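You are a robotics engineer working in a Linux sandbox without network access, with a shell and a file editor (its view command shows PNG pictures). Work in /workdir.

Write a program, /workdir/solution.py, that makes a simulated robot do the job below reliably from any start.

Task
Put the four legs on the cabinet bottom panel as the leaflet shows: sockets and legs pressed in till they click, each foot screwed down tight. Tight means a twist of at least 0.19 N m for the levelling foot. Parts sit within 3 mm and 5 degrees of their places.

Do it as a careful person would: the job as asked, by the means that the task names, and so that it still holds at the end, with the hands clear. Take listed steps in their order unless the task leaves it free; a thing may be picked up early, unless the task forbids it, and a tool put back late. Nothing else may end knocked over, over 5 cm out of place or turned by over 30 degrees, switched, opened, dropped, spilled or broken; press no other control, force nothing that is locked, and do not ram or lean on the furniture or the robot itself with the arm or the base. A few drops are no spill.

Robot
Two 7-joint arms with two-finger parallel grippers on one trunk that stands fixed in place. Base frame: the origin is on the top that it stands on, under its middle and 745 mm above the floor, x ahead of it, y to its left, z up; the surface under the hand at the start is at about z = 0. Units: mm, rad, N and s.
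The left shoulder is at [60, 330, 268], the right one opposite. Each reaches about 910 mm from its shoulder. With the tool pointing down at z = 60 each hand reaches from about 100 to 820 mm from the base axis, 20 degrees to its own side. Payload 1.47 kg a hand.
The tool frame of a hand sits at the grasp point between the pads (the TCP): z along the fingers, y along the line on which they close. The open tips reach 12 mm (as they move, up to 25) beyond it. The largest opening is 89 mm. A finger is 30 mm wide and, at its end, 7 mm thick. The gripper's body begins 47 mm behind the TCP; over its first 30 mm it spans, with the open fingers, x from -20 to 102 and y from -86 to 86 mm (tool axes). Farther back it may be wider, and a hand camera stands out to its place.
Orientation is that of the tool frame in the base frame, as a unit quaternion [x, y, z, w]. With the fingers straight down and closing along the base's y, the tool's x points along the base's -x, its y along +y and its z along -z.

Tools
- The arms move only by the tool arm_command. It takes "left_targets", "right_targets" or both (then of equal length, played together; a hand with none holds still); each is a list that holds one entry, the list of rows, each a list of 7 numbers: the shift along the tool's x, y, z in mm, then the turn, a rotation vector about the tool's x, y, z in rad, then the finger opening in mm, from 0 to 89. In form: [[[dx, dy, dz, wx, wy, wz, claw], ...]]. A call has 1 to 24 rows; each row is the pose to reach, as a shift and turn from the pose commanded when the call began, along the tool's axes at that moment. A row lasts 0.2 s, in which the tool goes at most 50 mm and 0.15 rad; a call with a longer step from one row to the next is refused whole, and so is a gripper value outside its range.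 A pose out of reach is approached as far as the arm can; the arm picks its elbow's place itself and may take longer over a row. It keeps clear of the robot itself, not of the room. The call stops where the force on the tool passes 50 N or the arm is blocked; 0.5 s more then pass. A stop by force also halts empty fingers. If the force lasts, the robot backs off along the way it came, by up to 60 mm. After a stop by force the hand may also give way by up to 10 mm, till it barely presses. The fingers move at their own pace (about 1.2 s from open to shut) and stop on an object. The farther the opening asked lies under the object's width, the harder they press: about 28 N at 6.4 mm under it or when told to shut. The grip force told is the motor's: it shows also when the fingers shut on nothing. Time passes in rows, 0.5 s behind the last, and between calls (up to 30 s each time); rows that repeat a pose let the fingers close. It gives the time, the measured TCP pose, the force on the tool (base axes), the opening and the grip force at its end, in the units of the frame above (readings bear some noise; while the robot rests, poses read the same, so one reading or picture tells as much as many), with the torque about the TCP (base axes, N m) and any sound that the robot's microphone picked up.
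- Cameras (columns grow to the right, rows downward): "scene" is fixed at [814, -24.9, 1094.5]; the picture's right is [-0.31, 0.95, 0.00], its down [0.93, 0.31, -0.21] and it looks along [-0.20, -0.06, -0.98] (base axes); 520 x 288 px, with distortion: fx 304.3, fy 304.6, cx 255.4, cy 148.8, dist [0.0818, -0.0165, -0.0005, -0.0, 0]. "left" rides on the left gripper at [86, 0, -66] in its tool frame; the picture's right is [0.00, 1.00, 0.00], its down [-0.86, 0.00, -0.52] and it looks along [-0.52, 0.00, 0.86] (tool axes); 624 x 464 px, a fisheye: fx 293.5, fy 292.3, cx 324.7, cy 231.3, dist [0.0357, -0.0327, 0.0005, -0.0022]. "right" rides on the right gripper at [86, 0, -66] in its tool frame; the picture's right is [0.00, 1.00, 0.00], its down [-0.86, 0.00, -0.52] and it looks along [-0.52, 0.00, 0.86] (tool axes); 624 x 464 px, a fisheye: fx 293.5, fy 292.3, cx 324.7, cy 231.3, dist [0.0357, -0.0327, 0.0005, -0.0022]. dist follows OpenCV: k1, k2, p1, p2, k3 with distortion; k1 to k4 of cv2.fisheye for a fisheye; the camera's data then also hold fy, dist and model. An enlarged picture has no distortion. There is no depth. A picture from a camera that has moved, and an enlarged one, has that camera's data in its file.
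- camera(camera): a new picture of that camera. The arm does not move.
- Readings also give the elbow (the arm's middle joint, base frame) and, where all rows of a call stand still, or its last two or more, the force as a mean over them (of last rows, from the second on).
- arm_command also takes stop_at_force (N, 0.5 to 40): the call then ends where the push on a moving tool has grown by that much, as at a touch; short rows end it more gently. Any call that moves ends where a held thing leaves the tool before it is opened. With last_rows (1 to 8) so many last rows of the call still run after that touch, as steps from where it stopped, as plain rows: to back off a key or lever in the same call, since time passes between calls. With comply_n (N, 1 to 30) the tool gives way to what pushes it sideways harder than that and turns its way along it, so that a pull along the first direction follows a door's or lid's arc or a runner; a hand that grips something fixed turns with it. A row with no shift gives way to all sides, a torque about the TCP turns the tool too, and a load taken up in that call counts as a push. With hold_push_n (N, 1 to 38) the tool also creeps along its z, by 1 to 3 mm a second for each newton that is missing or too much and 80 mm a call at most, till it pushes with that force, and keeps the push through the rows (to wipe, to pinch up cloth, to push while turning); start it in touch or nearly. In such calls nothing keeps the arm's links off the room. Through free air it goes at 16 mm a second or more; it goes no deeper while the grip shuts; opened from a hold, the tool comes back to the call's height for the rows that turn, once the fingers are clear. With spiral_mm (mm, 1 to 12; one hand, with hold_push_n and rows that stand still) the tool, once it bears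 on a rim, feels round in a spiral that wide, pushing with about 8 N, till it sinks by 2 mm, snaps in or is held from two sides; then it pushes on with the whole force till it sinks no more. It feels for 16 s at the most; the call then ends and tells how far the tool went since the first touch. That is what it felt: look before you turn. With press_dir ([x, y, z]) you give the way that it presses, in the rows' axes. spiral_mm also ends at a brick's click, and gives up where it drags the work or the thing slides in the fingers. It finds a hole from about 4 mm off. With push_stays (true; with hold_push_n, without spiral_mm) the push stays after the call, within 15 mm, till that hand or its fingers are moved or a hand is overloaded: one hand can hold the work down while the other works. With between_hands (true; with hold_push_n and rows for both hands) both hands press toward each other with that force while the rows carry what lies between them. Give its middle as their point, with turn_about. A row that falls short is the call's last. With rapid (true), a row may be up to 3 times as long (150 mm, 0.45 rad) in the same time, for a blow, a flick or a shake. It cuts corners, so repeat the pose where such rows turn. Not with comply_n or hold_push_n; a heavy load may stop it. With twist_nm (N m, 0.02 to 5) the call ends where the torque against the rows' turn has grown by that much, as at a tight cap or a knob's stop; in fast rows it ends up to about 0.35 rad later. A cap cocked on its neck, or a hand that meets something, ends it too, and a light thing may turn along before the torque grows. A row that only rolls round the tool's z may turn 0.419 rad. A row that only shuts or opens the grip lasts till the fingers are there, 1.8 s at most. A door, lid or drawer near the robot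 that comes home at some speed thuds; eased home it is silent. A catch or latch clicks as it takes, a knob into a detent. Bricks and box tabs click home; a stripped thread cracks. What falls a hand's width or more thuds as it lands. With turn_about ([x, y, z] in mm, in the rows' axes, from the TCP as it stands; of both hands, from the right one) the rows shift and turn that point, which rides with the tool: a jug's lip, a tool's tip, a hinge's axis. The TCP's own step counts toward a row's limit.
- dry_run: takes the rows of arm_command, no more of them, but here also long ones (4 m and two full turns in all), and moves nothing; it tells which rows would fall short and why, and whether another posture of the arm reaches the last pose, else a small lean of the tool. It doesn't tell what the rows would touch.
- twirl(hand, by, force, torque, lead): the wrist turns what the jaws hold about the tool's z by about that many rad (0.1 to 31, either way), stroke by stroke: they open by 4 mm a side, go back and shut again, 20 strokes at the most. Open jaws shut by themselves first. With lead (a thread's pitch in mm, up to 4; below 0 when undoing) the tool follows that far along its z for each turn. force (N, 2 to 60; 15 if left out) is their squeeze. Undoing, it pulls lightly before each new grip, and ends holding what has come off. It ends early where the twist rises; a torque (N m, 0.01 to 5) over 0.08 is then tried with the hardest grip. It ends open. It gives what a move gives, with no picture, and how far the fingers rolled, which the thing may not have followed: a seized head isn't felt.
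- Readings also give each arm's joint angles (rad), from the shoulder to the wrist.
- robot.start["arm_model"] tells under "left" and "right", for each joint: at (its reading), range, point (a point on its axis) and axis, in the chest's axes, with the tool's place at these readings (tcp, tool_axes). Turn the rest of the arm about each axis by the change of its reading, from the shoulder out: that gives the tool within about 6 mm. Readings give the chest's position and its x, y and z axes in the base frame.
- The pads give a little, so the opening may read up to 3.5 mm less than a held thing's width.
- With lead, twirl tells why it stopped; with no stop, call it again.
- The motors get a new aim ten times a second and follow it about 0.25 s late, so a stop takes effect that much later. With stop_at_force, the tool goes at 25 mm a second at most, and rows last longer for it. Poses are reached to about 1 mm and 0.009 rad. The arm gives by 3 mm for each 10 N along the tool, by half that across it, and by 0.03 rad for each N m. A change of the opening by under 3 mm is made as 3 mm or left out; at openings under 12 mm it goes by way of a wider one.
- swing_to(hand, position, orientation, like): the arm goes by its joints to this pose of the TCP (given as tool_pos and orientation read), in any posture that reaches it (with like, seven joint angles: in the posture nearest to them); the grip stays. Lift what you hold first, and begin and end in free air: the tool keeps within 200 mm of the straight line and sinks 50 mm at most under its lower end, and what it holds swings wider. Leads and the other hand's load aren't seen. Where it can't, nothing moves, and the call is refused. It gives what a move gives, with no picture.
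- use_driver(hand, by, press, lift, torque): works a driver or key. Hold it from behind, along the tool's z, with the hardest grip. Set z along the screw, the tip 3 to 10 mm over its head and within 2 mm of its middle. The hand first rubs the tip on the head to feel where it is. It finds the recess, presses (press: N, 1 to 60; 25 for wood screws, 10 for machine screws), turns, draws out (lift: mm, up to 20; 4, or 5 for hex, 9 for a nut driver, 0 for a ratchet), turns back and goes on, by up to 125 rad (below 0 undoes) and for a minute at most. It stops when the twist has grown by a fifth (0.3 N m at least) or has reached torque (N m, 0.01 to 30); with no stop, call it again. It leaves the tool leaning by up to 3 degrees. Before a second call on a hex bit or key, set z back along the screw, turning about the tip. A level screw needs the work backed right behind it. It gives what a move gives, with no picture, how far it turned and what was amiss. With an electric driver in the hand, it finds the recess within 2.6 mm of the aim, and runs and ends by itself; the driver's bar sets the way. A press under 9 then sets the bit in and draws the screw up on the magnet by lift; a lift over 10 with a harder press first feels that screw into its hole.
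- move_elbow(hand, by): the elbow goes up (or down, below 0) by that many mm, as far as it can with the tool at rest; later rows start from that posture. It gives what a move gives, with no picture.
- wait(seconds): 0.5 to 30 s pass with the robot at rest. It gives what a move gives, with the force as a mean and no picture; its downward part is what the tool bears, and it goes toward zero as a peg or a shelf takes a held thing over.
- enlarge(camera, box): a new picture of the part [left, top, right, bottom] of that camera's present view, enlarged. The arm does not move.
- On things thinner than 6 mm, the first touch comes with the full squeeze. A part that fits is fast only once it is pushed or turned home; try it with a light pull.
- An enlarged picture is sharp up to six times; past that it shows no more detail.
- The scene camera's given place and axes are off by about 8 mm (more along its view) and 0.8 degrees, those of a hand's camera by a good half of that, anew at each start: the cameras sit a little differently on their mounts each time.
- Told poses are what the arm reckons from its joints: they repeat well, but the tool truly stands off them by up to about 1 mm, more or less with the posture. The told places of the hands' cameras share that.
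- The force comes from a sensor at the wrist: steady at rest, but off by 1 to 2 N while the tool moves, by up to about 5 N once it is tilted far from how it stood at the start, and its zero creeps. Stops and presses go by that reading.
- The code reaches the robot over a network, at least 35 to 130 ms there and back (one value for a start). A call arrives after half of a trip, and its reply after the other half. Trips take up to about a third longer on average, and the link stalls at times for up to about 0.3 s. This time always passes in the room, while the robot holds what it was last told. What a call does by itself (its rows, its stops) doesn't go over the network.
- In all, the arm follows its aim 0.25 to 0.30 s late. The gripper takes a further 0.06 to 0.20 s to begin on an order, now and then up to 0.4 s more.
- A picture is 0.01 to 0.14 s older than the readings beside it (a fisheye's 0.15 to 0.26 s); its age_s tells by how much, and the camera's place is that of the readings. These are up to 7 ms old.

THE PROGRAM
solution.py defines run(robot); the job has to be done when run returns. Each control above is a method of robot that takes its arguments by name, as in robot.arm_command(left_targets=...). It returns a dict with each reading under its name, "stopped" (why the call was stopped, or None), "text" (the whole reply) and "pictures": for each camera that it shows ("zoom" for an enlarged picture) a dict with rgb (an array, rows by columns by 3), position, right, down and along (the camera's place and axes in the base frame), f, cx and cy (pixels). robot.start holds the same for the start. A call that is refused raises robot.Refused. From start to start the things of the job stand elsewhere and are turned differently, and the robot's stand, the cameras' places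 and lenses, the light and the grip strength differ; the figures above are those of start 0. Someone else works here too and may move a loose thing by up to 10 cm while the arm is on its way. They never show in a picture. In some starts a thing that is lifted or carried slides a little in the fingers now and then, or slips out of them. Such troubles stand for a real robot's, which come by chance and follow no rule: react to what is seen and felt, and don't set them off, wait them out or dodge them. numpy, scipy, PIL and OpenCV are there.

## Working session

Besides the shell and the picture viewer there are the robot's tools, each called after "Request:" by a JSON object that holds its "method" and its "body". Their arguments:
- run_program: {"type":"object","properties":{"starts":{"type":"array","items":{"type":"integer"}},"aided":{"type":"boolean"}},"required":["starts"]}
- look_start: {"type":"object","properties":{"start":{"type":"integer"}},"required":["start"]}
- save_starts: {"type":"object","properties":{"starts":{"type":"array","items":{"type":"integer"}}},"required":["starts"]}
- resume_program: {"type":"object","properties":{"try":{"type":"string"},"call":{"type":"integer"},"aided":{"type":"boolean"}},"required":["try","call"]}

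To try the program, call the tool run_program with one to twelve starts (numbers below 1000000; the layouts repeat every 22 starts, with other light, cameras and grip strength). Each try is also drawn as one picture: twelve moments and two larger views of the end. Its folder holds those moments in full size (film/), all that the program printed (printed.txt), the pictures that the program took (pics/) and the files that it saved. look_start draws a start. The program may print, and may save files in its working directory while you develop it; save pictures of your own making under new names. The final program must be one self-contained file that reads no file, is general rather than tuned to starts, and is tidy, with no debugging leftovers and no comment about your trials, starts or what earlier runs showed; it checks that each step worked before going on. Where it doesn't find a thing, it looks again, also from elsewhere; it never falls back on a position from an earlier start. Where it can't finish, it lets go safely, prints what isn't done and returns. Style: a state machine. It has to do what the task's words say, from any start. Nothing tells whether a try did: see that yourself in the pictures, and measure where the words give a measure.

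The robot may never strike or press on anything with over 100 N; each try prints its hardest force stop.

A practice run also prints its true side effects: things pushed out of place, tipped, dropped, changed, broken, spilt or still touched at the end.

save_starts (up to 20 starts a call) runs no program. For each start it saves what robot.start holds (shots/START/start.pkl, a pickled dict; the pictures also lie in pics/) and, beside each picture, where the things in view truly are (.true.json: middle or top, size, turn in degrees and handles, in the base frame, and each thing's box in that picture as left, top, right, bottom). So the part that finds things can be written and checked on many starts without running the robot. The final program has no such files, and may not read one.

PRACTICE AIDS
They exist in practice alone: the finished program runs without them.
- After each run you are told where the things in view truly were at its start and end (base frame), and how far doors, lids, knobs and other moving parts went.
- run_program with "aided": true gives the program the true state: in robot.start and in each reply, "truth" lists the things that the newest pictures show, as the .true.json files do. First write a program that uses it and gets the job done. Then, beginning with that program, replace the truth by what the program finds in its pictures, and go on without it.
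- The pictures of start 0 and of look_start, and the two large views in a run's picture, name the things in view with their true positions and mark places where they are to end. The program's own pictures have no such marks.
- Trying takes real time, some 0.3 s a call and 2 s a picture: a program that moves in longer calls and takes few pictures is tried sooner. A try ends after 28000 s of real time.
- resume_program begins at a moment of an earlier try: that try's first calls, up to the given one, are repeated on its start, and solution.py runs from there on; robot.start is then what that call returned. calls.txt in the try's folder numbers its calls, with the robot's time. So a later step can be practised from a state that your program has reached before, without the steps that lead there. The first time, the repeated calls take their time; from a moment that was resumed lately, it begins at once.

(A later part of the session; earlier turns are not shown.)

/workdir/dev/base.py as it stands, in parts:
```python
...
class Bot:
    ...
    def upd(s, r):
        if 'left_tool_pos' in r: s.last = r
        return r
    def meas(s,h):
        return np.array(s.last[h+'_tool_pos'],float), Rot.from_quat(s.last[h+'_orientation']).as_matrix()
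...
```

```bash
cd /workdir; ls; ls runs dev; cat dev/base.py; cat dev/util.py
```

```text
dev
pics
runs
shots
solution.py
start0
dev:
ba0.py
base.py
kin.py
mont.py
util.py

runs:
003_start2
004_start2
005_start2
006_start2
007_start2
008_start0
008_start1
008_start5
009_start2
010_start2
011_start2
012_start2
013_start2
014_start2
015_start2
016_start2
017_start2
018_start2
019_start2
020_start2
021_start2
022_start2
023_start2
024_start2
025_start2
026_start2
import numpy as np, cv2, time
from scipy.spatial.transform import Rotation as Rot

DOWN = np.array([[-1.,0,0],[0,1,0],[0,0,-1]])
def Rz(a): return Rot.from_rotvec([0,0,a]).as_matrix()
def Ry(a): return Rot.from_rotvec([0,a,0]).as_matrix()
def Rx(a): return Rot.from_rotvec([a,0,0]).as_matrix()

class Bot:
    def __init__(s, robot):
        s.r = robot; s.last = robot.start
        s.claw = {'left':89.,'right':89.}
        s.cmd={h:s.meas(h) for h in s.claw}
    def sync(s,h): s.cmd[h]=s.meas(h)
    def pose(s,h): return s.cmd[h]
    def upd(s, r):
        if 'left_tool_pos' in r: s.last = r
        return r
    def meas(s,h):
        return np.array(s.last[h+'_tool_pos'],float), Rot.from_quat(s.last[h+'_orientation']).as_matrix()
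    def go(s,h,p,R=None,claw=None,step=40.,astep=0.12,hold=0,**kw):
        p0,R0 = s.pose(h)
        if R is None: R=R0
        if claw is not None: s.claw[h]=claw
        d = R0.T@(np.array(p,float)-p0); w = Rot.from_matrix(R0.T@R).as_rotvec()
        n = max(1,int(np.ceil(max(np.linalg.norm(d)/step,np.linalg.norm(w)/astep))))
        if n+hold>24:
            f=20/n
            r=s.go(h,p0+(np.array(p)-p0)*f,R0@Rot.from_rotvec(w*f).as_matrix(),None,step,astep,0,**kw)
            if r['stopped']: return r
            return s.go(h,p,R,None,step,astep,hold,**kw)
        rows=[[*map(float,d*min(i,n)/n),*map(float,w*min(i,n)/n),float(s.claw[h])] for i in range(1,n+1+hold)]
        r=s.upd(s.r.arm_command(**{h+'_targets':[rows]},**kw))
        s.cmd[h]=(np.array(p,float),R)
        if r['stopped'] or 'hold_push_n' in kw: s.cmd[h]=(s.meas(h)[0],R)
        return r
def show(r,tag=''):
    print('---',tag); print(r['text'])
def proj(p,P):
    d=np.array(P,float)-p['position']; x,y,z=d@p['right'],d@p['down'],d@p['along']
    if p.get('model')=='fisheye':
        r=np.hypot(x,y); th=np.arctan2(r,z); k=p['dist']; td=th*(1+k[0]*th**2+k[1]*th**4+k[2]*th**6+k[3]*th**8)
        return np.array([p['cx']+p['f']*td*x/r,p['cy']+p['fy']*td*y/r])
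    return np.array([p['cx']+p['f']*x/z,p['cy']+p['f']*y/z])
KNOWN=('time_s','left_','right_','chest')
def brief(r,h,tag):
    extra=[l for l in r['text'].split('\n') if not l.startswith(KNOWN) and 'joints allow' not in l]
    print(tag,r['time_s'],r[h+'_tool_pos'],'F',r[h+'_force'],'T',r[h+'_wrist_torque'],'gap',r[h+'_finger_gap'],r[h+'_gripper_force'],r['stopped'],extra)
def zoom(robot,cam,p,P,w):
    u=proj(p,P)
    return robot.enlarge(camera=cam,box=[int(max(0,u[0]-w)),int(max(0,u[1]-w)),int(min(623,u[0]+w)),int(min(463,u[1]+w))])
def mv(b,h,p,R=None,**kw):
    for i in range(3):
        r=b.go(h,p,R,**kw)
        m,Rm=b.meas(h)
        if r['stopped'] or (np.linalg.norm(m-p)<1.6 and np.linalg.norm(Rot.from_matrix(Rm@b.pose(h)[1].T).as_rotvec())<0.012): return r
        print('   resync',m-p)
        R=b.pose(h)[1]; b.sync(h)
    return r
import json,cv2,numpy as np
def load(path):
    p=json.load(open(path[:-4]+'.json'))
    for k in ('position','right','down','along','dist'):
        if k in p: p[k]=np.array(p[k],float)
    p['rgb']=cv2.imread(path)[:,:,::-1].copy()
    return p
def ray(p,uv):
    uv=np.atleast_2d(np.array(uv,float))
    x=(uv[:,0]-p['cx'])/p['f']; y=(uv[:,1]-p['cy'])/p.get('fy',p['f'])
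    if p.get('model')=='fisheye':
        td=np.hypot(x,y); th=td.copy(); k=p['dist']
        for _ in range(10): th=td/(1+k[0]*th**2+k[1]*th**4+k[2]*th**6+k[3]*th**8)
        s=np.sin(th)/np.maximum(td,1e-9); d=np.c_[x*s,y*s,np.cos(th)]
    else: d=np.c_[x,y,np.ones_like(x)]
    return d@np.array([p['right'],p['down'],p['along']])
def onplane(p,uv,z):
    d=ray(p,uv); return p['position']+d*((z-p['position'][2])/d[:,2])[:,None]
```

```bash
cd /workdir; cat solution.py | sed -n '/^def run/,$p'; cat dev/ba0.py; cat dev/kin.py; cat runs/010_start2/calls.txt | cut -c1-200 | tail -30
```

```text
def run(robot):
    b=Bot(robot); h='left'
    print(robot.start['left_tool_pos'])
    def rows(ds):
        r=b.upd(robot.arm_command(left_targets=[[[*map(float,np.round(DOWN.T@np.array(d,float),3)),0,0,0,89.] for d in ds]]))
        return r
    tot=np.zeros(3)
    for hop in (3,-3,6):
        out=[]
        for i in range(10):
            d=np.array([.2,.2,.2]); tot+=d
            r=rows([d+hop,d+hop,d]); out.append('%.1f:%s'%(tot[0],','.join(map(str,(np.array(r['left_tool_pos'])-robot.start['left_tool_pos']-tot).round(1)))))
        print(hop,' '.join(out))
    out=[]
    for i in range(10):
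        d=np.array([2.3,2.3,2.3]); tot+=d
        r=rows([d]); out.append('%.1f:%s'%(tot[0],','.join(map(str,(np.array(r['left_tool_pos'])-robot.start['left_tool_pos']-tot).round(1)))))
    print('2.3',' '.join(out))
    out=[]
    for i in range(10):
        d=-np.array([1.3,1.3,1.3]); tot+=d
        r=rows([d]); out.append('%.1f:%s'%(tot[0],','.join(map(str,(np.array(r['left_tool_pos'])-robot.start['left_tool_pos']-tot).round(1)))))
    print('1.3',' '.join(out))
    out=[]
    for i in range(10):
        d=np.array([10.3,-10.3,-10.3]); tot+=d
        r=rows([d]); out.append('%.1f:%s'%(tot[0],','.join(map(str,(np.array(r['left_tool_pos'])-robot.start['left_tool_pos']-tot).round(1)))))
    print('10.3',' '.join(out))
import sys,glob,json; sys.path.insert(0,'dev')
from util import *
from scipy.optimize import least_squares
from scipy.spatial.transform import Rotation as Rot
from scipy import ndimage as ndi
def proj(p,P,c=np.zeros(6)):
    A=np.array([p['right'],p['down'],p['along']]); u,_,vt=np.linalg.svd(A); A=u@vt
    q=(P-p['position'])@A.T
    q=(q-c[:3])@Rot.from_rotvec(c[3:6]).as_matrix()
    x,y,z=q[...,0],q[...,1],q[...,2]
    if p.get('model')=='fisheye':
        r=np.hypot(x,y)+1e-9; th=np.arctan2(r,z); k=p['dist']; td=th*(1+k[0]*th**2+k[1]*th**4+k[2]*th**6+k[3]*th**8)
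        return np.stack([p['cx']+p['f']*td*x/r,p['cy']+p['fy']*td*y/r],-1)
    return np.stack([p['cx']+p['f']*x/z,p['cy']+p['f']*y/z],-1)
def samp(p,P):
    uv=proj(p,P); return ndi.map_coordinates(p['g'],[uv[...,1],uv[...,0]],order=3,mode='nearest',prefilter=False)
def hole(p,P):
    uv=proj(p,P)
    if not(10<uv[0]<614 and 10<uv[1]<454) or np.linalg.norm(P-p['position'])>400: return None
    s=np.arange(-18,18.1,.5); X,Y=np.meshgrid(s,s); G=samp(p,P+np.stack([X,Y,0*X],-1)).astype(np.float32)
    t=np.arange(-7,7.1,.5); T=(np.hypot(*np.meshgrid(t,t))>4.7).astype(np.float32)
    m=cv2.matchTemplate(G,T,cv2.TM_CCOEFF_NORMED); _,v,_,l=cv2.minMaxLoc(m)
    if v<.7: return None
    c=P+[l[0]*.5-11,l[1]*.5-11,0]
    a=np.arange(32)*np.pi/16; N=np.c_[np.cos(a),np.sin(a),0*a]; r=np.arange(2.5,7.5,.1)
    for it in range(2):
        pr=samp(p,c+N[:,None]*r[None,:,None]); d=ndi.gaussian_filter1d(pr,3,axis=1,order=1,mode='nearest')
        rr=r[d.argmax(1)]
        f=least_squares(lambda x:N[:,:2]@x[:2]+x[2]-rr,[0,0,4.7],loss='soft_l1',f_scale=.2)
        c=c+[*f.x[:2],0]
    return c,f.x[2],np.std(f.fun)
if __name__=='__main__':
  for run,pc in (('008_start0',(485,-75)),('008_start1',(485,-175)),('008_start5',(485,-75))):
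    for h in ('left','right'):
        if run[-1]=='1' and h=='right': continue
        obs=[];rs=[]
        S=np.array([[sx,sy,sp] for sx in(-1,1) for sy in (-1,1) for sp in (-1,1)])
        pics=[]
        for f in sorted(glob.glob(f'runs/{run}/pics/*{h}.png'))[1:15]:
            p=load(f); p['g']=ndi.spline_filter(p['rgb'].mean(2)); 
            for i,s in enumerate(S):
                r=hole(p,np.array([pc[0]+82*s[0],pc[1]+170*s[1]+16*s[2],18.]))
                if r and r[2]<.3: obs.append((p,i,proj(p,r[0]),f[-13:])); rs.append(r[1])
        def res(x):
            c,s=np.cos(x[8]),np.sin(x[8]); out=[]
            for p,i,uv,_ in obs:
                a,b=S[i][0]*x[10],S[i][1]*x[11]+S[i][2]*x[12]
                out.append(proj(p,np.array([x[6]+c*a-s*b,x[7]+s*a+c*b,x[9]]),x[:6])-uv)
            return np.ravel(out)
        f=least_squares(res,[0]*6+[*pc,0,18,82,170,16],x_scale=[1,1,1,.005,.005,.005,1,1,.005,1,1,1,1])
        print(run,h,len(obs),'r',np.mean(rs).round(2),'cam',f.x[:3].round(2),np.degrees(f.x[3:6]).round(2),'panel',f.x[6:].round(3),'rms',np.std(f.fun).round(3))
        R=f.fun.reshape(-1,2); names=np.array([o[3] for o in obs])
        print('   ',[(R[names==n].mean(0).round(1).tolist()) for n in sorted(set(names))])
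import numpy as np, pickle
from scipy.spatial.transform import Rotation as Rot
def fk(m,q):
    R=np.eye(3); t=np.zeros(3); ax=[]; pt=[]
    for a,p,q0,qi in zip(m['axis'],m['point'],m['at'],q):
        a=np.array(a)/np.linalg.norm(a); p=np.array(p)
        ax.append(R@a); pt.append(R@p+t)
        Ri=Rot.from_rotvec(a*(qi-q0)).as_matrix()
        t=t+R@(p-Ri@p); R=R@Ri
    tcp=R@np.array(m['tcp'])+t
    J=np.array([np.r_[np.cross(a,tcp-p)/1000,a] for a,p in zip(ax,pt)]).T
    return tcp+[0,0,267.9],R@np.array(m['tool_axes']).T,J,np.array(pt)+[0,0,267.9]
def ik(m,q,p,R,n=200):
    q=np.array(q,float)
    for i in range(n):
        t,Rm,J,_=fk(m,q)
        e=np.r_[(p-t)/1000,Rot.from_matrix(R@Rm.T).as_rotvec()]
        if np.linalg.norm(e)<1e-6: break
        e*=min(1,.03/np.linalg.norm(e))
        q+=np.linalg.pinv(J)@e
    return q
if __name__=='__main__':
    np.set_printoptions(precision=3,suppress=True,linewidth=200)
    m=pickle.load(open('shots/2/start.pkl','rb'))['arm_model']['left']
    q0=np.array([0.38, 0.358, 0.063, 1.775, -0.026, 1.011, 0.86])
    p,R,J,pt=fk(m,q0); print(p,R)
    for T in ([566,95,150],[405,95,150],[566,-5,150],[405,-5,150],[405,195,150],[566,195,150]):
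      print(T)
      for sg in (1,-1):
        q=ik(m,q0,np.array(T,float),R); last=None
        for i in range(60):
            t,_,J,pt=fk(m,q); n=np.linalg.svd(J)[2][-1]
            n*=np.sign(n[2])*sg if last is None else np.sign(n@last); last=n
            if i%6==0: print('  ',q,'n7 %.3f'%n[6],'elbow',pt[3].round(),'roll',np.linalg.pinv(J)@[0,0,0,0,0,-1])
            q=ik(m,q+.06*n,np.array(T,float),R)
        print()
      if T[0]==405: break
26 49.6 s arm_command
27 51.8 s arm_command
28 53.1 s arm_command
29 54.2 s arm_command
30 56.9 s arm_command
31 59.1 s arm_command
32 59.3 s enlarge
33 62.7 s arm_command
34 62.8 s enlarge
35 65.7 s arm_command
36 65.8 s camera
37 67.7 s arm_command
38 69.2 s arm_command
39 70.1 s arm_command
40 71.4 s arm_command
41 71.5 s camera
42 73.0 s arm_command
43 75.1 s arm_command
44 77.1 s arm_command
45 78.4 s arm_command
46 79.8 s arm_command
47 82.1 s arm_command
48 84.0 s arm_command
49 84.1 s enlarge
50 87.2 s arm_command
51 87.3 s enlarge
52 94.2 s twirl
53 94.3 s enlarge
54 95.4 s arm_command
55 95.6 s enlarge
```

```bash
cd /workdir; ls runs/010_start2 runs/022_start2; tail -40 runs/010_start2/printed.txt | cut -c1-260; cat runs/022_start2/printed.txt | cut -c1-220 | head -40
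```

```text
runs/010_start2:
calls.txt
film
film.png
pics
printed.txt
solution.py

runs/022_start2:
calls.txt
film
film.png
pics
printed.txt
solution.py
open 67.7 [565.0, 94.5, 101.8] F [-0.2, -0.1, 0.3] T [0.02, -0.04, -0.01] gap 75.5 0.1 None []
   resync [ -1.5   0.8 -11.5]
down 75.1 [485.5, 228.5, 48.7] F [0.4, -0.1, -0.1] T [0.01, 0.05, -0.01] gap 75.5 0.1 None []
grip 77.1 [485.3, 228.4, 49.0] F [0.1, 0.1, 0.2] T [-0.02, 0.03, -0.01] gap 55.8 27.8 None []
lift 78.4 [485.0, 229.0, 88.9] F [-0.6, 0.1, -0.4] T [-0.03, -0.1, -0.01] gap 55.8 27.8 None []
   TRUE [([566.0, 95.0, 158.0], 90.0, 0, [137.0, 179.0])]
touch 87.2 [566.1, 94.3, 159.5] F [-0.3, 0.0, 0.4] T [0.05, -0.04, -0.01] gap 55.8 27.3 stopped in row 12 (left hand): the force on the tool changed by as much as was asked; the commanded pose now lies on the row's line, as far along as the tool got ["stopped 
   TRUE [([566.0, 94.0, 138.0], 90.0, 0, [117.0, 159.0])]
twirl 94.2 [565.8, 94.4, 157.2] F [-1.0, -0.2, -0.1] T [-0.06, 0.14, -0.01] gap 55.8 27.5 it has come off its thread and is still held ['heard: pop', 'fingers rolled: 3.665', 'strokes: 2', 'stopped: it has come off its thread and is still held']
[0.257, 0.966, -0.002, 0.0] [-0.127, 0.435, 0.653, 1.775, -0.298, 1.033, -3.028] 9.05889630317688
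   TRUE [([566.0, 94.0, 136.0], -120.0, 0, [115.0, 157.0])]
   TRUE [([566.0, 94.0, 136.0], -120.0, 0, [115.0, 157.0])]
open 88.5 [566.2, 94.3, 159.5] F [-0.5, 0.0, 0.0] T [0.0, -0.07, -0.01] gap 64.3 0.2 None []
       [0.349, 0.358, 0.099, 1.778, -0.047, 1.007, 0.476] [200.9, 273.4, 524.0]
twirl 96.2 [566.0, 94.4, 158.0] F [-0.6, -0.3, -0.2] T [-0.07, -0.03, -0.01] gap 55.8 27.5 it has come off its thread and is still held ['heard: pop', 'fingers rolled: 2.793', 'strokes: 2', 'stopped: it has come off its 
       [-0.007, 0.401, 0.508, 1.777, -0.223, 1.021, -2.197]
   TRUE [('cket', [566.0, 94.0, 27.0], 90.0, 0), (' leg', [566.0, 95.0, 79.0], 88.0, 0), ('foot', [566.0, 95.0, 136.0], -70.0, 0)] None
twirl 112.4 [565.9, 93.7, 157.1] F [-0.6, -0.2, 0.1] T [0.05, -0.06, -0.01] gap 55.8 27.4 it has come off its thread and is still held ['fingers rolled: 4.014', 'strokes: 2', 'stopped: it has come off its thread and is s
       [-0.126, 0.438, 0.654, 1.773, -0.307, 1.033, -2.99]
   TRUE [('cket', [566.0, 94.0, 27.0], 90.0, 0), (' leg', [566.0, 94.0, 79.0], 34.0, 0), ('foot', [566.0, 94.0, 135.0], 60.0, 0)] None
twirl 128.8 [565.9, 94.3, 155.8] F [-0.7, 0.0, 0.0] T [0.01, 0.01, -0.01] gap 55.8 27.5 it has come off its thread and is still held ['fingers rolled: 3.334', 'strokes: 2', 'stopped: it has come off its thread and is sti
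       [-0.284, 0.51, 0.855, 1.766, -0.435, 1.066, -3.081]
   TRUE [('cket', [566.0, 94.0, 27.0], 90.0, 0), (' leg', [566.0, 94.0, 79.0], -2.0, 0), ('foot', [566.0, 94.0, 134.0], -131.0, 0)] None
twirl 142.0 [565.9, 94.2, 155.9] F [0.2, -0.1, 0.2] T [0.02, 0.03, -0.02] gap 55.8 27.1 it has come off its thread and is still held ['fingers rolled: 1.047', 'strokes: 1', 'stopped: it has come off its thread and is sti
       [-0.007, 0.405, 0.508, 1.78, -0.223, 1.014, -1.103]
   TRUE [('cket', [566.0, 94.0, 27.0], 90.0, 0), (' leg', [566.0, 94.0, 79.0], -6.0, 0), ('foot', [566.0, 94.0, 133.0], 169.0, 0)] None
twirl 160.5 [565.1, 95.2, 155.9] F [-0.3, -0.4, 0.0] T [0.06, -0.05, -0.01] gap 69.4 0.0 None ['fingers rolled: 3.997', 'strokes: 3']
       [-0.094, 0.421, 0.607, 1.787, -0.272, 1.016, -1.908]
   TRUE [('cket', [566.0, 94.0, 27.0], 90.0, 0), (' leg', [566.0, 94.0, 79.0], 130.0, 0), ('foot', [566.0, 94.0, 133.0], -60.0, 0)] None
twirl 178.7 [564.4, 94.6, 156.6] F [-0.2, 0.3, -0.1] T [-0.04, -0.04, -0.01] gap 68.7 0.1 None ['fingers rolled: 3.997', 'strokes: 2']
       [-0.185, 0.447, 0.721, 1.787, -0.339, 1.03, -2.704]
   TRUE [('cket', [566.0, 94.0, 27.0], 90.0, 0), (' leg', [566.0, 94.0, 79.0], -99.0, 0), ('foot', [566.0, 94.0, 133.0], 71.0, 0)] None
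twirl 205.7 [564.8, 94.9, 157.6] F [-0.8, 0.0, 0.0] T [0.0, -0.11, -0.01] gap 68.7 0.1 None ['fingers rolled: 3.997', 'strokes: 3']
       [0.147, 0.372, 0.33, 1.789, -0.14, 1.004, -0.543]
   TRUE [('cket', [566.0, 94.0, 27.0], 90.0, 0), (' leg', [566.0, 94.0, 79.0], 35.0, 0), ('foot', [566.0, 94.0, 133.0], -158.0, 0)] None
twirl 224.8 [564.8, 95.1, 158.1] F [-0.4, 0.1, 0.0] T [0.0, -0.07, -0.02] gap 68.7 0.1 None ['fingers rolled: 3.997', 'strokes: 3']
       [0.049, 0.387, 0.442, 1.784, -0.19, 1.014, -1.353]
   TRUE [('cket', [566.0, 94.0, 27.0], 90.0, 0), (' leg', [566.0, 94.0, 79.0], 170.0, 0), ('foot', [566.0, 94.0, 133.0], -27.0, 0)] None
```

```bash
cd /workdir; sed -n '/^def run/,$p' runs/010_start2/solution.py; sed -n '/^def run/,$p' runs/021_start2/solution.py;  cat runs/021_start2/printed.txt | cut -c1-220 | head -40
```

```text
def run(robot):
    b=Bot(robot); h='left'
    RL=Rz(np.pi)@DOWN
    T=(565.7,94.3)
    p=robot.camera(camera='right')['pictures']['right']
    def tr(name,z=145):
        r=zoom(robot,'right',p,[*T,z],60)
        print('   TRUE',[(t['centre'],t['yaw'],t['tilt'],t['foot_top_z']) for t in r['truth'] if t['name']==name and np.hypot(t['centre'][0]-T[0],t['centre'][1]-T[1])<40])
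    def pick(xy,z):
        mv(b,h,[*xy,220],RL,claw=76)
        r=mv(b,h,[*xy,z],RL,step=25); brief(r,h,'down')
        r=b.go(h,[*xy,z],RL,claw=0); brief(r,h,'grip')
        r=b.go(h,[*xy,z+40],RL,step=15); brief(r,h,'lift')
        b.go(h,[*xy,220],RL)
        b.go(h,[*T,220],RL)
    r=b.go(h,b.pose(h)[0],claw=76); brief(r,h,'open')
    mv(b,h,[*T,230],RL)
    b.go('right',b.pose('right')[0]+[0,0,90]); p=robot.camera(camera='right')['pictures']['right']
    pick((485,229),49)
    r=mv(b,h,[*T,180],RL,step=25); tr('levelling foot')
    r=b.go(h,[*T,140],RL,step=2,stop_at_force=4); brief(r,h,'touch'); tr('levelling foot')
    for i in range(7):
        t=time.time()
        r=b.upd(robot.twirl(hand=h,by=6.3,force=15,torque=0.25,lead=3)); brief(r,h,'twirl'); print(r['left_orientation'],r['left_joint angles'],time.time()-t)
        tr('levelling foot')
        if r['stopped']: break
    b.sync(h)
    b.go(h,b.pose(h)[0]+[0,0,80],claw=76)
    tr('levelling foot')
def run(robot):
    b=Bot(robot); h='left'; b.claw[h]=0
    T=(565.7,94.3)
    def tr():
        r=robot.camera(camera='right')
        print('   TRUE',[(t['name'][-4:],t['centre'],t['yaw'],t['tilt']) for t in r['truth'] if np.hypot(t['centre'][0]-T[0],t['centre'][1]-T[1])<40], r.get('heard'))
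    def rows(l,tag,d=(0,0,0),**kw):
        r=b.upd(robot.arm_command(left_targets=[[[*map(float,d),0,0,float(a),float(c)] for a,c in l]],**kw)); brief(r,h,tag)
        print('      ',r['left_joint angles'],r['left_elbow'])
        return r
    rows([(0,64)]*2,'open')
    rows([(0,64)]*2,'down',d=(0,0,5))
    p,R=b.meas(h); q=np.array(b.last['left_joint angles'])
    R0=DOWN@Rz(np.arctan2((DOWN.T@R)[1,0],(DOWN.T@R)[0,0]))
    p=np.array([566.25,94.35,154.5])
    def swing(j7,tag):
        qq=q.copy(); qq[6]=j7
        o=Rot.from_matrix(R0@Rz(q[6]-j7)).as_quat()
        r=b.upd(robot.swing_to(hand=h,position=p.tolist(),orientation=o.tolist(),like=qq.tolist())); brief(r,h,tag)
        print('      ',r['left_joint angles'],r['left_orientation'])
    for a in (1.2,-1.2,1.2,-1.2,1.2): swing(a,'free')
    for s in range(10):
        rows([(0,0)]*1,'shut')
        swing(-1.2,'turn')
        tr()
        rows([(0,64)]*1,'open')
        swing(1.2,'back')
    tr()
open 88.5 [566.2, 94.3, 159.5] F [-0.5, 0.0, 0.0] T [0.0, -0.07, -0.01] gap 64.3 0.2 None []
       [0.349, 0.358, 0.099, 1.778, -0.047, 1.007, 0.476] [200.9, 273.4, 524.0]
down 89.5 [566.7, 94.3, 154.1] F [-0.3, 0.1, 0.3] T [-0.02, -0.06, 0.0] gap 64.3 0.2 None []
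       [0.351, 0.367, 0.099, 1.784, -0.047, 0.995, 0.476] [202.1, 272.1, 523.1]
free 91.2 [566.7, 94.4, 154.8] F [-0.1, -0.3, 0.0] T [0.04, -0.02, -0.01] gap 64.3 0.0 None []
       [0.363, 0.367, 0.082, 1.78, -0.038, 0.998, 1.194] [0.934, 0.358, 0.001, -0.001]
free 94.8 [566.4, 93.9, 154.4] F [-0.1, -0.1, 0.3] T [0.01, -0.01, -0.01] gap 64.3 0.0 None []
       [0.326, 0.365, 0.124, 1.785, -0.052, 0.993, -1.199] [-0.671, 0.741, -0.001, -0.001]
free 98.3 [566.4, 94.2, 154.3] F [-0.2, 0.4, 0.0] T [-0.06, -0.04, -0.01] gap 64.3 0.0 None []
       [0.393, 0.363, 0.049, 1.785, -0.019, 0.993, 1.18] [0.934, 0.357, 0.0, 0.0]
free 101.9 [566.1, 94.4, 154.3] F [0.1, 0.0, -0.2] T [0.0, 0.02, -0.02] gap 64.3 0.1 None []
       [0.316, 0.365, 0.136, 1.787, -0.058, 0.993, -1.194] [-0.672, 0.741, 0.0, 0.0]
free 105.5 [566.5, 93.8, 154.6] F [-0.2, 0.4, -0.3] T [-0.06, -0.02, -0.02] gap 64.3 0.1 None []
       [0.389, 0.363, 0.052, 1.784, -0.021, 0.993, 1.178] [0.935, 0.356, -0.001, 0.001]
shut 107.7 [566.5, 94.1, 154.7] F [-0.2, 0.4, -0.4] T [-0.04, -0.03, -0.01] gap 55.8 27.2 None ['heard: pop']
       [0.389, 0.363, 0.052, 1.784, -0.021, 0.995, 1.178] [200.9, 269.0, 523.1]
turn 111.2 [566.5, 94.2, 154.7] F [-1.2, -0.4, 0.2] T [-0.02, 0.03, -0.01] gap 55.8 27.8 None []
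       [0.311, 0.368, 0.141, 1.78, -0.058, 1.0, -1.194] [-0.672, 0.741, 0.001, -0.002]
   TRUE [('cket', [566.0, 94.0, 27.0], 90.0, 0), (' leg', [567.0, 94.0, 79.0], -46.0, 0), ('foot', [567.0, 95.0, 138.0], -47.0, 0)] None
open 112.7 [566.4, 94.2, 154.7] F [-0.3, 0.0, 0.0] T [0.0, -0.05, -0.01] gap 63.9 0.1 None ['heard: snap']
       [0.312, 0.368, 0.14, 1.782, -0.058, 0.998, -1.194] [204.0, 275.8, 523.0]
back 116.3 [566.3, 94.4, 154.5] F [-0.6, 0.2, -0.3] T [-0.04, -0.08, -0.01] gap 63.9 0.2 None []
       [0.377, 0.361, 0.066, 1.791, -0.026, 0.988, 1.182] [0.934, 0.357, 0.0, 0.002]
shut 118.3 [566.6, 94.1, 154.9] F [-0.5, 0.1, 0.1] T [-0.06, -0.11, -0.01] gap 55.8 27.5 None []
       [0.377, 0.361, 0.066, 1.787, -0.028, 0.99, 1.182] [200.7, 270.8, 524.1]
turn 122.7 [565.9, 94.0, 154.0] F [1.2, -2.0, -0.1] T [-0.01, -0.13, 0.01] gap 55.8 27.1 None []
       [0.325, 0.368, 0.126, 1.782, -0.051, 0.997, -1.199] [-0.671, 0.741, 0.001, -0.002]
   TRUE [('cket', [566.0, 94.0, 27.0], 90.0, 0), (' leg', [566.0, 94.0, 79.0], -46.0, 0), ('foot', [566.0, 94.0, 136.0], 175.0, 0)] None
open 124.9 [566.0, 93.9, 154.5] F [-0.2, 0.1, 0.1] T [-0.02, -0.04, -0.01] gap 63.9 0.1 None []
       [0.325, 0.367, 0.126, 1.782, -0.051, 0.998, -1.199] [204.0, 275.0, 522.9]
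back 128.8 [566.4, 94.8, 154.4] F [-0.4, 0.0, -0.3] T [0.0, -0.06, -0.01] gap 63.9 0.1 None []
       [0.382, 0.361, 0.059, 1.789, -0.023, 0.988, 1.182] [0.934, 0.357, 0.001, 0.002]
shut 130.6 [566.5, 94.6, 154.7] F [-0.2, 0.1, -0.3] T [-0.03, -0.04, -0.01] gap 55.8 27.5 None []
       [0.382, 0.361, 0.059, 1.789, -0.023, 0.99, 1.182] [200.1, 269.9, 524.0]
turn 134.1 [566.1, 94.0, 154.4] F [-1.6, -0.4, 0.4] T [0.05, 0.09, 0.0] gap 55.8 27.4 None ['heard: pop']
       [0.304, 0.37, 0.15, 1.778, -0.059, 1.0, -1.197] [-0.67, 0.742, 0.001, -0.002]
   TRUE [('cket', [566.0, 94.0, 27.0], 90.0, 0), (' leg', [566.0, 95.0, 79.0], -115.0, 0), ('foot', [567.0, 95.0, 136.0], 38.0, 0)] None
open 135.3 [566.1, 94.0, 154.5] F [-0.6, -0.6, -0.1] T [0.08, -0.09, -0.02] gap 63.9 0.0 None ['heard: snap']
       [0.305, 0.365, 0.148, 1.789, -0.063, 0.99, -1.192] [203.9, 277.1, 523.1]
back 138.9 [566.2, 94.5, 154.6] F [-0.6, 0.2, -0.3] T [-0.04, -0.1, -0.02] gap 63.9 0.0 None []
```

```bash
cd /workdir; grep -l comply runs/*/solution.py; for f in $(grep -l comply runs/*/solution.py); do echo == $f; sed -n '/^def run/,$p' $f; cat $(dirname $f)/printed.txt | cut -c1-200 | head -30; done
```

```text
(no output)
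```

```bash
cd /workdir; cat dev/base.py > solution.py; cat >> solution.py <<'EOF'
def run(robot):
    b=Bot(robot); h='left'; b.claw[h]=0
    T=(565.7,94.3)
    def tr():
        r=robot.camera(camera='right')
        print('   TRUE',[(t['name'][-4:],t['centre'],t['yaw'],t['tilt']) for t in r['truth'] if np.hypot(t['centre'][0]-T[0],t['centre'][1]-T[1])<40], r.get('heard'))
    def rows(l,tag,d=(0,0,0),**kw):
        r=b.upd(robot.arm_command(left_targets=[[[*map(float,np.round(d,1)),0,0,float(a),float(c)] for a,c in l]],**kw))
        print(tag,r['time_s'],r[h+'_tool_pos'],'F',r[h+'_force'],'T',r[h+'_wrist_torque'],r[h+'_finger_gap'],'j7',r['left_joint angles'][6],r['stopped'],r.get('heard'))
        return r
    rows([(0,64)]*2,'open')
    p,R=b.meas(h)
    rows([(0,64)]*2,'down',d=R.T@np.array([-1,-0.1,-6]))
    A=2.0
    rows([(-.4*i,64) for i in (1,2,3)],'back')
    for s in range(17):
        rows([(0,0)]*1,'shut')
        r=rows([(.4*i,0) for i in (1,2,3,4,5)]+[(2.,0)]*2,'turn',twist_nm=0.15)
        if s%3==0 or r['stopped']: tr()
        if r['stopped']: break
        rows([(0,64)]*1,'open')
        rows([(-.4*i,64) for i in (1,2,3,4,5)],'back')
    tr()
EOF
```

```text
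(no output)
```

Request:
{"method": "resume_program", "body": {"try": "010_start2", "call": 50, "aided": true}}

```text
start 2: the program ran to its end; ended at 212 s after 78 calls; force stops 0; side effects: none; picture: runs/027_start2/film.png
truly, at the start (base frame, mm): leg socket middle [580.0, -471.0, 31.0], turned 90.0 degrees; cabinet leg middle [390.0, -471.0, 59.0], turned 90.0 degrees; levelling foot middle [485.0, -471.0, 27.0], turned 90.0 degrees; leg socket middle [580.0, -379.0, 31.0], turned 90.0 degrees; cabinet leg middle [390.0, -379.0, 59.0], turned 90.0 degrees; levelling foot middle [485.0, -379.0, 27.0], turned 90.0 degrees; leg socket middle [580.0, 229.0, 31.0], turned 90.0 degrees; cabinet leg middle [390.0, 229.0, 59.0], turned 90.0 degrees; levelling foot middle [485.0, 229.0, 27.0], turned 90.0 degrees; leg socket middle [580.0, 321.0, 31.0], turned 90.0 degrees; cabinet leg middle [390.0, 321.0, 59.0], turned 90.0 degrees; levelling foot middle [485.0, 321.0, 27.0], turned 90.0 degrees; cabinet bottom panel middle [485.0, -75.0, 9.0], turned 90.0 degrees; leg holder middle [485.0, 275.0, 11.0], turned 90.0 degrees; cabinet base leaflet middle [201.0, -48.0, 133.0], turned 85.0 degrees; leg holder middle [485.0, -425.0, 11.0], turned 90.0 degrees
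truly, at the end (base frame, mm): leg socket middle [580.0, -471.0, 31.0], turned 90.0 degrees; cabinet leg middle [390.0, -471.0, 59.0], turned 90.0 degrees; levelling foot middle [485.0, -471.0, 27.0], turned 90.0 degrees; leg socket middle [580.0, -379.0, 31.0], turned 90.0 degrees; cabinet leg middle [390.0, -379.0, 59.0], turned 90.0 degrees; levelling foot middle [485.0, -379.0, 27.0], turned 90.0 degrees; leg socket middle [566.0, 94.0, 27.0], turned 90.0 degrees; cabinet leg middle [565.0, 95.0, 80.0], turned -70.0 degrees; levelling foot middle [565.0, 95.0, 136.0], turned -58.0 degrees; leg socket middle [580.0, 321.0, 31.0], turned 90.0 degrees; cabinet leg middle [390.0, 321.0, 59.0], turned 90.0 degrees; levelling foot middle [485.0, 321.0, 27.0], turned 90.0 degrees; cabinet bottom panel middle [486.0, -75.0, 9.0], turned 90.0 degrees; leg holder middle [485.0, 275.0, 11.0], turned 90.0 degrees; cabinet base leaflet middle [201.0, -48.0, 133.0], turned 85.0 degrees; leg holder middle [485.0, -425.0, 11.0], turned 90.0 degrees
 None None
back 177.0 [565.4, 95.1, 153.6] F [-0.2, 0.0, -0.1] T [0.01, -0.03, -0.01] 63.9 j7 1.628 None None
shut 179.0 [565.4, 94.9, 153.7] F [-0.4, 0.1, 0.3] T [-0.01, -0.06, -0.02] 55.8 j7 1.627 None None
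turn 181.1 [565.1, 94.3, 153.7] F [-0.1, 0.0, 0.3] T [-0.01, -0.03, -0.01] 55.8 j7 -0.291 None None
   TRUE [('cket', [566.0, 94.0, 27.0], 90.0, 0), (' leg', [565.0, 95.0, 80.0], 28.0, 0), ('foot', [565.0, 95.0, 136.0], 40.0, 0)] None
open 182.5 [565.0, 94.3, 153.7] F [-0.5, 0.2, 0.1] T [-0.02, -0.07, -0.02] 63.9 j7 -0.291 None None
back 184.2 [565.1, 94.3, 153.5] F [-0.5, -0.1, 0.3] T [0.02, -0.07, -0.01] 63.9 j7 1.628 None None
shut 186.1 [565.1, 94.3, 153.7] F [-0.6, 0.1, 0.2] T [-0.01, -0.09, -0.01] 55.1 j7 1.627 None None
turn 188.1 [564.7, 94.5, 153.7] F [-0.4, -0.5, -0.3] T [0.01, 0.0, -0.02] 55.1 j7 -0.291 None None
open 189.4 [564.7, 94.5, 153.7] F [-0.4, -0.1, -0.1] T [0.02, -0.06, -0.02] 63.6 j7 -0.291 None None
back 191.3 [564.8, 94.7, 153.4] F [-0.5, -0.3, 0.0] T [0.04, -0.07, -0.02] 63.6 j7 1.625 None None
shut 193.2 [565.0, 95.0, 153.6] F [-0.3, -0.2, 0.2] T [0.03, -0.05, -0.02] 55.1 j7 1.627 None None
turn 195.2 [564.9, 94.7, 153.6] F [-0.4, -0.2, 0.2] T [0.0, -0.1, -0.02] 55.1 j7 -0.29 None None
open 196.6 [564.9, 94.7, 153.5] F [-0.4, 0.0, 0.0] T [-0.01, -0.06, -0.02] 63.6 j7 -0.29 None None
back 198.2 [564.8, 94.0, 153.4] F [-0.3, 0.3, -0.1] T [-0.04, -0.05, -0.02] 63.6 j7 1.628 None None
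shut 200.1 [565.0, 94.2, 153.5] F [-0.5, 0.4, 0.3] T [-0.05, -0.08, -0.02] 54.7 j7 1.627 None None
turn 202.1 [564.9, 94.0, 153.6] F [0.2, 0.4, 0.6] T [-0.02, 0.06, -0.02] 54.7 j7 -0.288 None None
   TRUE [('cket', [566.0, 94.0, 27.0], 90.0, 0), (' leg', [566.0, 94.0, 80.0], 45.0, 0), ('foot', [566.0, 94.0, 136.0], 56.0, 0)] None
open 203.3 [564.9, 94.1, 153.5] F [0.1, 0.3, 0.4] T [-0.05, 0.03, -0.02] 64.3 j7 -0.288 None None
back 205.0 [564.8, 94.2, 153.7] F [-0.6, -0.3, 0.0] T [0.04, -0.09, -0.02] 64.3 j7 1.634 None None
shut 207.0 [564.8, 94.2, 153.7] F [-0.7, -0.3, 0.2] T [0.04, -0.09, -0.01] 54.7 j7 1.63 None None
turn 209.1 [565.0, 94.3, 153.6] F [-0.1, -0.4, 0.2] T [0.06, -0.01, -0.02] 54.7 j7 -0.291 None None
open 210.4 [565.0, 94.4, 153.6] F [-0.1, -0.3, -0.3] T [0.05, -0.02, -0.02] 63.6 j7 -0.291 None None
back 212.1 [564.6, 94.1, 153.3] F [-0.2, -0.2, -0.2] T [0.04, -0.04, -0.01] 63.6 j7 1.63 None None
   TRUE [('cket', [566.0, 94.0, 27.0], 90.0, 0), (' leg', [565.0, 95.0, 80.0], -70.0, 0), ('foot', [565.0, 95.0, 136.0], -58.0, 0)] None
```

```bash
cd /workdir; cat runs/027_start2/printed.txt | cut -c1-200 | head -50
```

```text
open 88.5 [566.2, 94.3, 159.5] F [-0.5, 0.0, 0.0] T [0.0, -0.07, -0.01] 64.3 j7 0.476 None None
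down 89.5 [566.0, 94.5, 153.6] F [-0.4, 0.2, 0.1] T [-0.03, -0.06, -0.01] 64.3 j7 0.476 None None
back 90.8 [566.0, 94.8, 153.4] F [-0.3, 0.2, -0.1] T [-0.02, -0.05, -0.01] 64.3 j7 1.621 None None
shut 92.8 [566.3, 94.9, 153.8] F [0.0, 0.1, 0.0] T [-0.02, -0.05, -0.02] 55.8 j7 1.618 None None
turn 94.9 [565.7, 94.2, 153.4] F [-0.2, -0.5, -0.1] T [0.04, -0.04, -0.01] 55.8 j7 -0.295 None pop
   TRUE [('cket', [566.0, 94.0, 27.0], 90.0, 0), (' leg', [566.0, 94.0, 79.0], -21.0, 0), ('foot', [565.0, 95.0, 138.0], -24.0, 0)] None
open 96.3 [565.7, 94.2, 153.4] F [-0.3, -0.1, -0.2] T [0.02, -0.04, -0.01] 63.9 j7 -0.295 None snap
back 98.0 [565.6, 94.3, 153.8] F [0.1, 0.3, -0.1] T [-0.04, 0.01, -0.01] 63.9 j7 1.625 None None
shut 100.0 [565.7, 94.2, 153.9] F [0.3, 0.4, 0.2] T [-0.06, 0.03, -0.01] 55.8 j7 1.623 None None
turn 102.5 [565.4, 94.0, 153.1] F [-0.6, -0.1, -0.3] T [0.03, -0.11, -0.04] 55.8 j7 -0.295 None None
open 103.8 [565.3, 94.2, 154.2] F [-0.4, -0.1, 0.1] T [0.02, -0.06, -0.01] 63.9 j7 -0.295 None None
back 105.4 [565.1, 94.5, 153.7] F [-0.2, 0.4, -0.4] T [-0.06, -0.03, -0.01] 63.9 j7 1.63 None None
shut 107.5 [565.6, 94.5, 153.9] F [-0.7, 0.1, -0.1] T [-0.03, -0.11, -0.01] 55.8 j7 1.627 None None
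turn 109.6 [565.8, 93.8, 152.9] F [1.6, -2.4, -0.3] T [-0.03, -0.04, 0.02] 55.1 j7 -0.293 None None
open 110.6 [565.6, 94.7, 154.0] F [-0.2, -0.2, -0.2] T [0.03, -0.03, -0.01] 63.9 j7 -0.297 None None
back 112.3 [565.5, 94.6, 153.9] F [-0.6, -0.3, 0.1] T [0.05, -0.09, -0.01] 63.9 j7 1.628 None None
shut 114.2 [565.7, 94.2, 154.3] F [-0.6, -0.2, 2.5] T [0.05, 0.0, -0.02] 55.1 j7 1.627 None pop
turn 116.4 [565.4, 93.7, 154.4] F [-0.4, -1.0, 3.0] T [-0.17, -0.03, 0.01] 55.1 j7 -0.297 None None
   TRUE [('cket', [566.0, 94.0, 27.0], 90.0, 0), (' leg', [565.0, 94.0, 79.0], -135.0, 0), ('foot', [565.0, 94.0, 136.0], -9.0, 0)] None
open 117.8 [565.7, 94.3, 153.9] F [-0.1, -0.4, -0.2] T [0.05, -0.02, -0.01] 63.6 j7 -0.29 None snap
back 119.5 [565.9, 94.6, 153.7] F [-0.4, 0.1, -0.1] T [-0.02, -0.06, -0.01] 63.6 j7 1.623 None None
shut 121.3 [565.4, 94.1, 153.9] F [-0.2, -0.2, -0.2] T [0.02, -0.01, -0.01] 54.7 j7 1.623 None None
turn 124.2 [565.3, 93.9, 152.8] F [1.1, -2.2, 0.0] T [-0.01, -0.08, -0.02] 54.7 j7 -0.29 None None
open 126.3 [565.2, 94.1, 153.3] F [0.2, -0.1, -0.1] T [0.01, 0.03, -0.02] 64.3 j7 -0.29 None pop
back 128.1 [565.4, 94.5, 153.1] F [0.0, -0.1, 0.0] T [0.02, 0.01, -0.01] 64.3 j7 1.632 None None
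shut 130.1 [565.2, 94.7, 153.6] F [-0.1, -0.3, 0.1] T [0.05, -0.01, -0.01] 54.7 j7 1.63 None None
turn 132.4 [565.6, 93.7, 153.8] F [0.4, -1.4, -0.6] T [-0.11, -0.08, 0.0] 54.7 j7 -0.291 None None
open 133.5 [565.2, 94.7, 153.4] F [0.0, -0.3, -0.3] T [0.05, 0.0, -0.01] 63.6 j7 -0.293 None None
back 135.2 [565.4, 95.2, 153.5] F [0.4, 0.0, -0.2] T [0.0, 0.05, -0.01] 63.6 j7 1.628 None None
shut 137.2 [565.3, 94.9, 153.4] F [-0.1, 0.0, 0.2] T [0.01, -0.01, -0.01] 55.1 j7 1.627 None None
turn 139.3 [565.2, 94.5, 153.4] F [-0.3, -0.3, 0.3] T [0.02, -0.04, -0.01] 55.1 j7 -0.293 None None
   TRUE [('cket', [566.0, 94.0, 27.0], 90.0, 0), (' leg', [566.0, 95.0, 80.0], -4.0, 0), ('foot', [566.0, 95.0, 136.0], 7.0, 0)] None
open 140.7 [565.2, 94.5, 153.4] F [-0.3, -0.1, -0.2] T [0.01, -0.04, -0.01] 63.6 j7 -0.291 None None
back 142.4 [565.1, 94.4, 153.5] F [-0.1, 0.4, -0.4] T [-0.05, -0.02, -0.02] 63.6 j7 1.625 None None
shut 144.4 [565.1, 94.5, 153.6] F [0.0, 0.3, -0.3] T [-0.06, -0.01, -0.01] 55.1 j7 1.623 None None
turn 146.5 [565.0, 94.3, 153.6] F [-0.2, 0.2, -0.2] T [-0.01, -0.01, -0.02] 55.1 j7 -0.291 None None
open 147.9 [564.9, 94.3, 153.6] F [-0.2, 0.2, -0.5] T [-0.03, -0.04, -0.02] 63.6 j7 -0.291 None None
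back 149.6 [565.2, 94.8, 153.4] F [0.0, -0.2, 0.3] T [0.03, -0.01, -0.02] 63.9 j7 1.634 None None
shut 151.4 [565.1, 94.5, 153.5] F [-0.2, -0.1, 0.1] T [0.02, -0.03, -0.01] 55.8 j7 1.627 None None
turn 153.5 [565.1, 94.6, 153.4] F [0.0, -0.1, 0.0] T [0.04, -0.02, -0.01] 55.8 j7 -0.29 None None
open 154.7 [565.2, 94.6, 153.4] F [-0.1, 0.0, 0.0] T [0.01, 0.0, -0.01] 63.9 j7 -0.29 None None
back 156.4 [565.2, 94.3, 153.9] F [-0.1, -0.3, -0.4] T [0.04, -0.01, -0.01] 63.9 j7 1.63 None None
shut 158.4 [565.1, 94.6, 153.9] F [-0.4, -0.4, -0.2] T [0.06, -0.06, -0.01] 55.8 j7 1.627 None None
turn 160.5 [565.1, 94.3, 153.9] F [-0.1, -0.2, 0.0] T [0.02, -0.02, -0.02] 55.8 j7 -0.291 None None
   TRUE [('cket', [566.0, 94.0, 27.0], 90.0, 0), (' leg', [566.0, 94.0, 80.0], 12.0, 0), ('foot', [565.0, 95.0, 136.0], 24.0, 0)] None
open 161.7 [565.1, 94.3, 153.8] F [0.0, -0.1, 0.1] T [0.02, 0.0, -0.02] 63.9 j7 -0.291 None None
back 163.4 [565.0, 94.4, 153.5] F [0.1, 0.1, -0.3] T [-0.01, 0.02, -0.01] 63.9 j7 1.627 None None
shut 165.3 [565.0, 94.3, 153.8] F [0.2, 0.2, -0.2] T [-0.03, 0.03, -0.01] 55.8 j7 1.625 None None
turn 167.3 [564.9, 94.3, 153.8] F [0.0, -0.1, 0.2] T [0.03, 0.0, -0.03] 55.8 j7 -0.29 None None
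open 168.4 [564.9, 94.3, 153.7] F [-0.1, -0.1, -0.1] T [0.02, -0.01, -0.02] 63.9 j7 -0.29 None None
```

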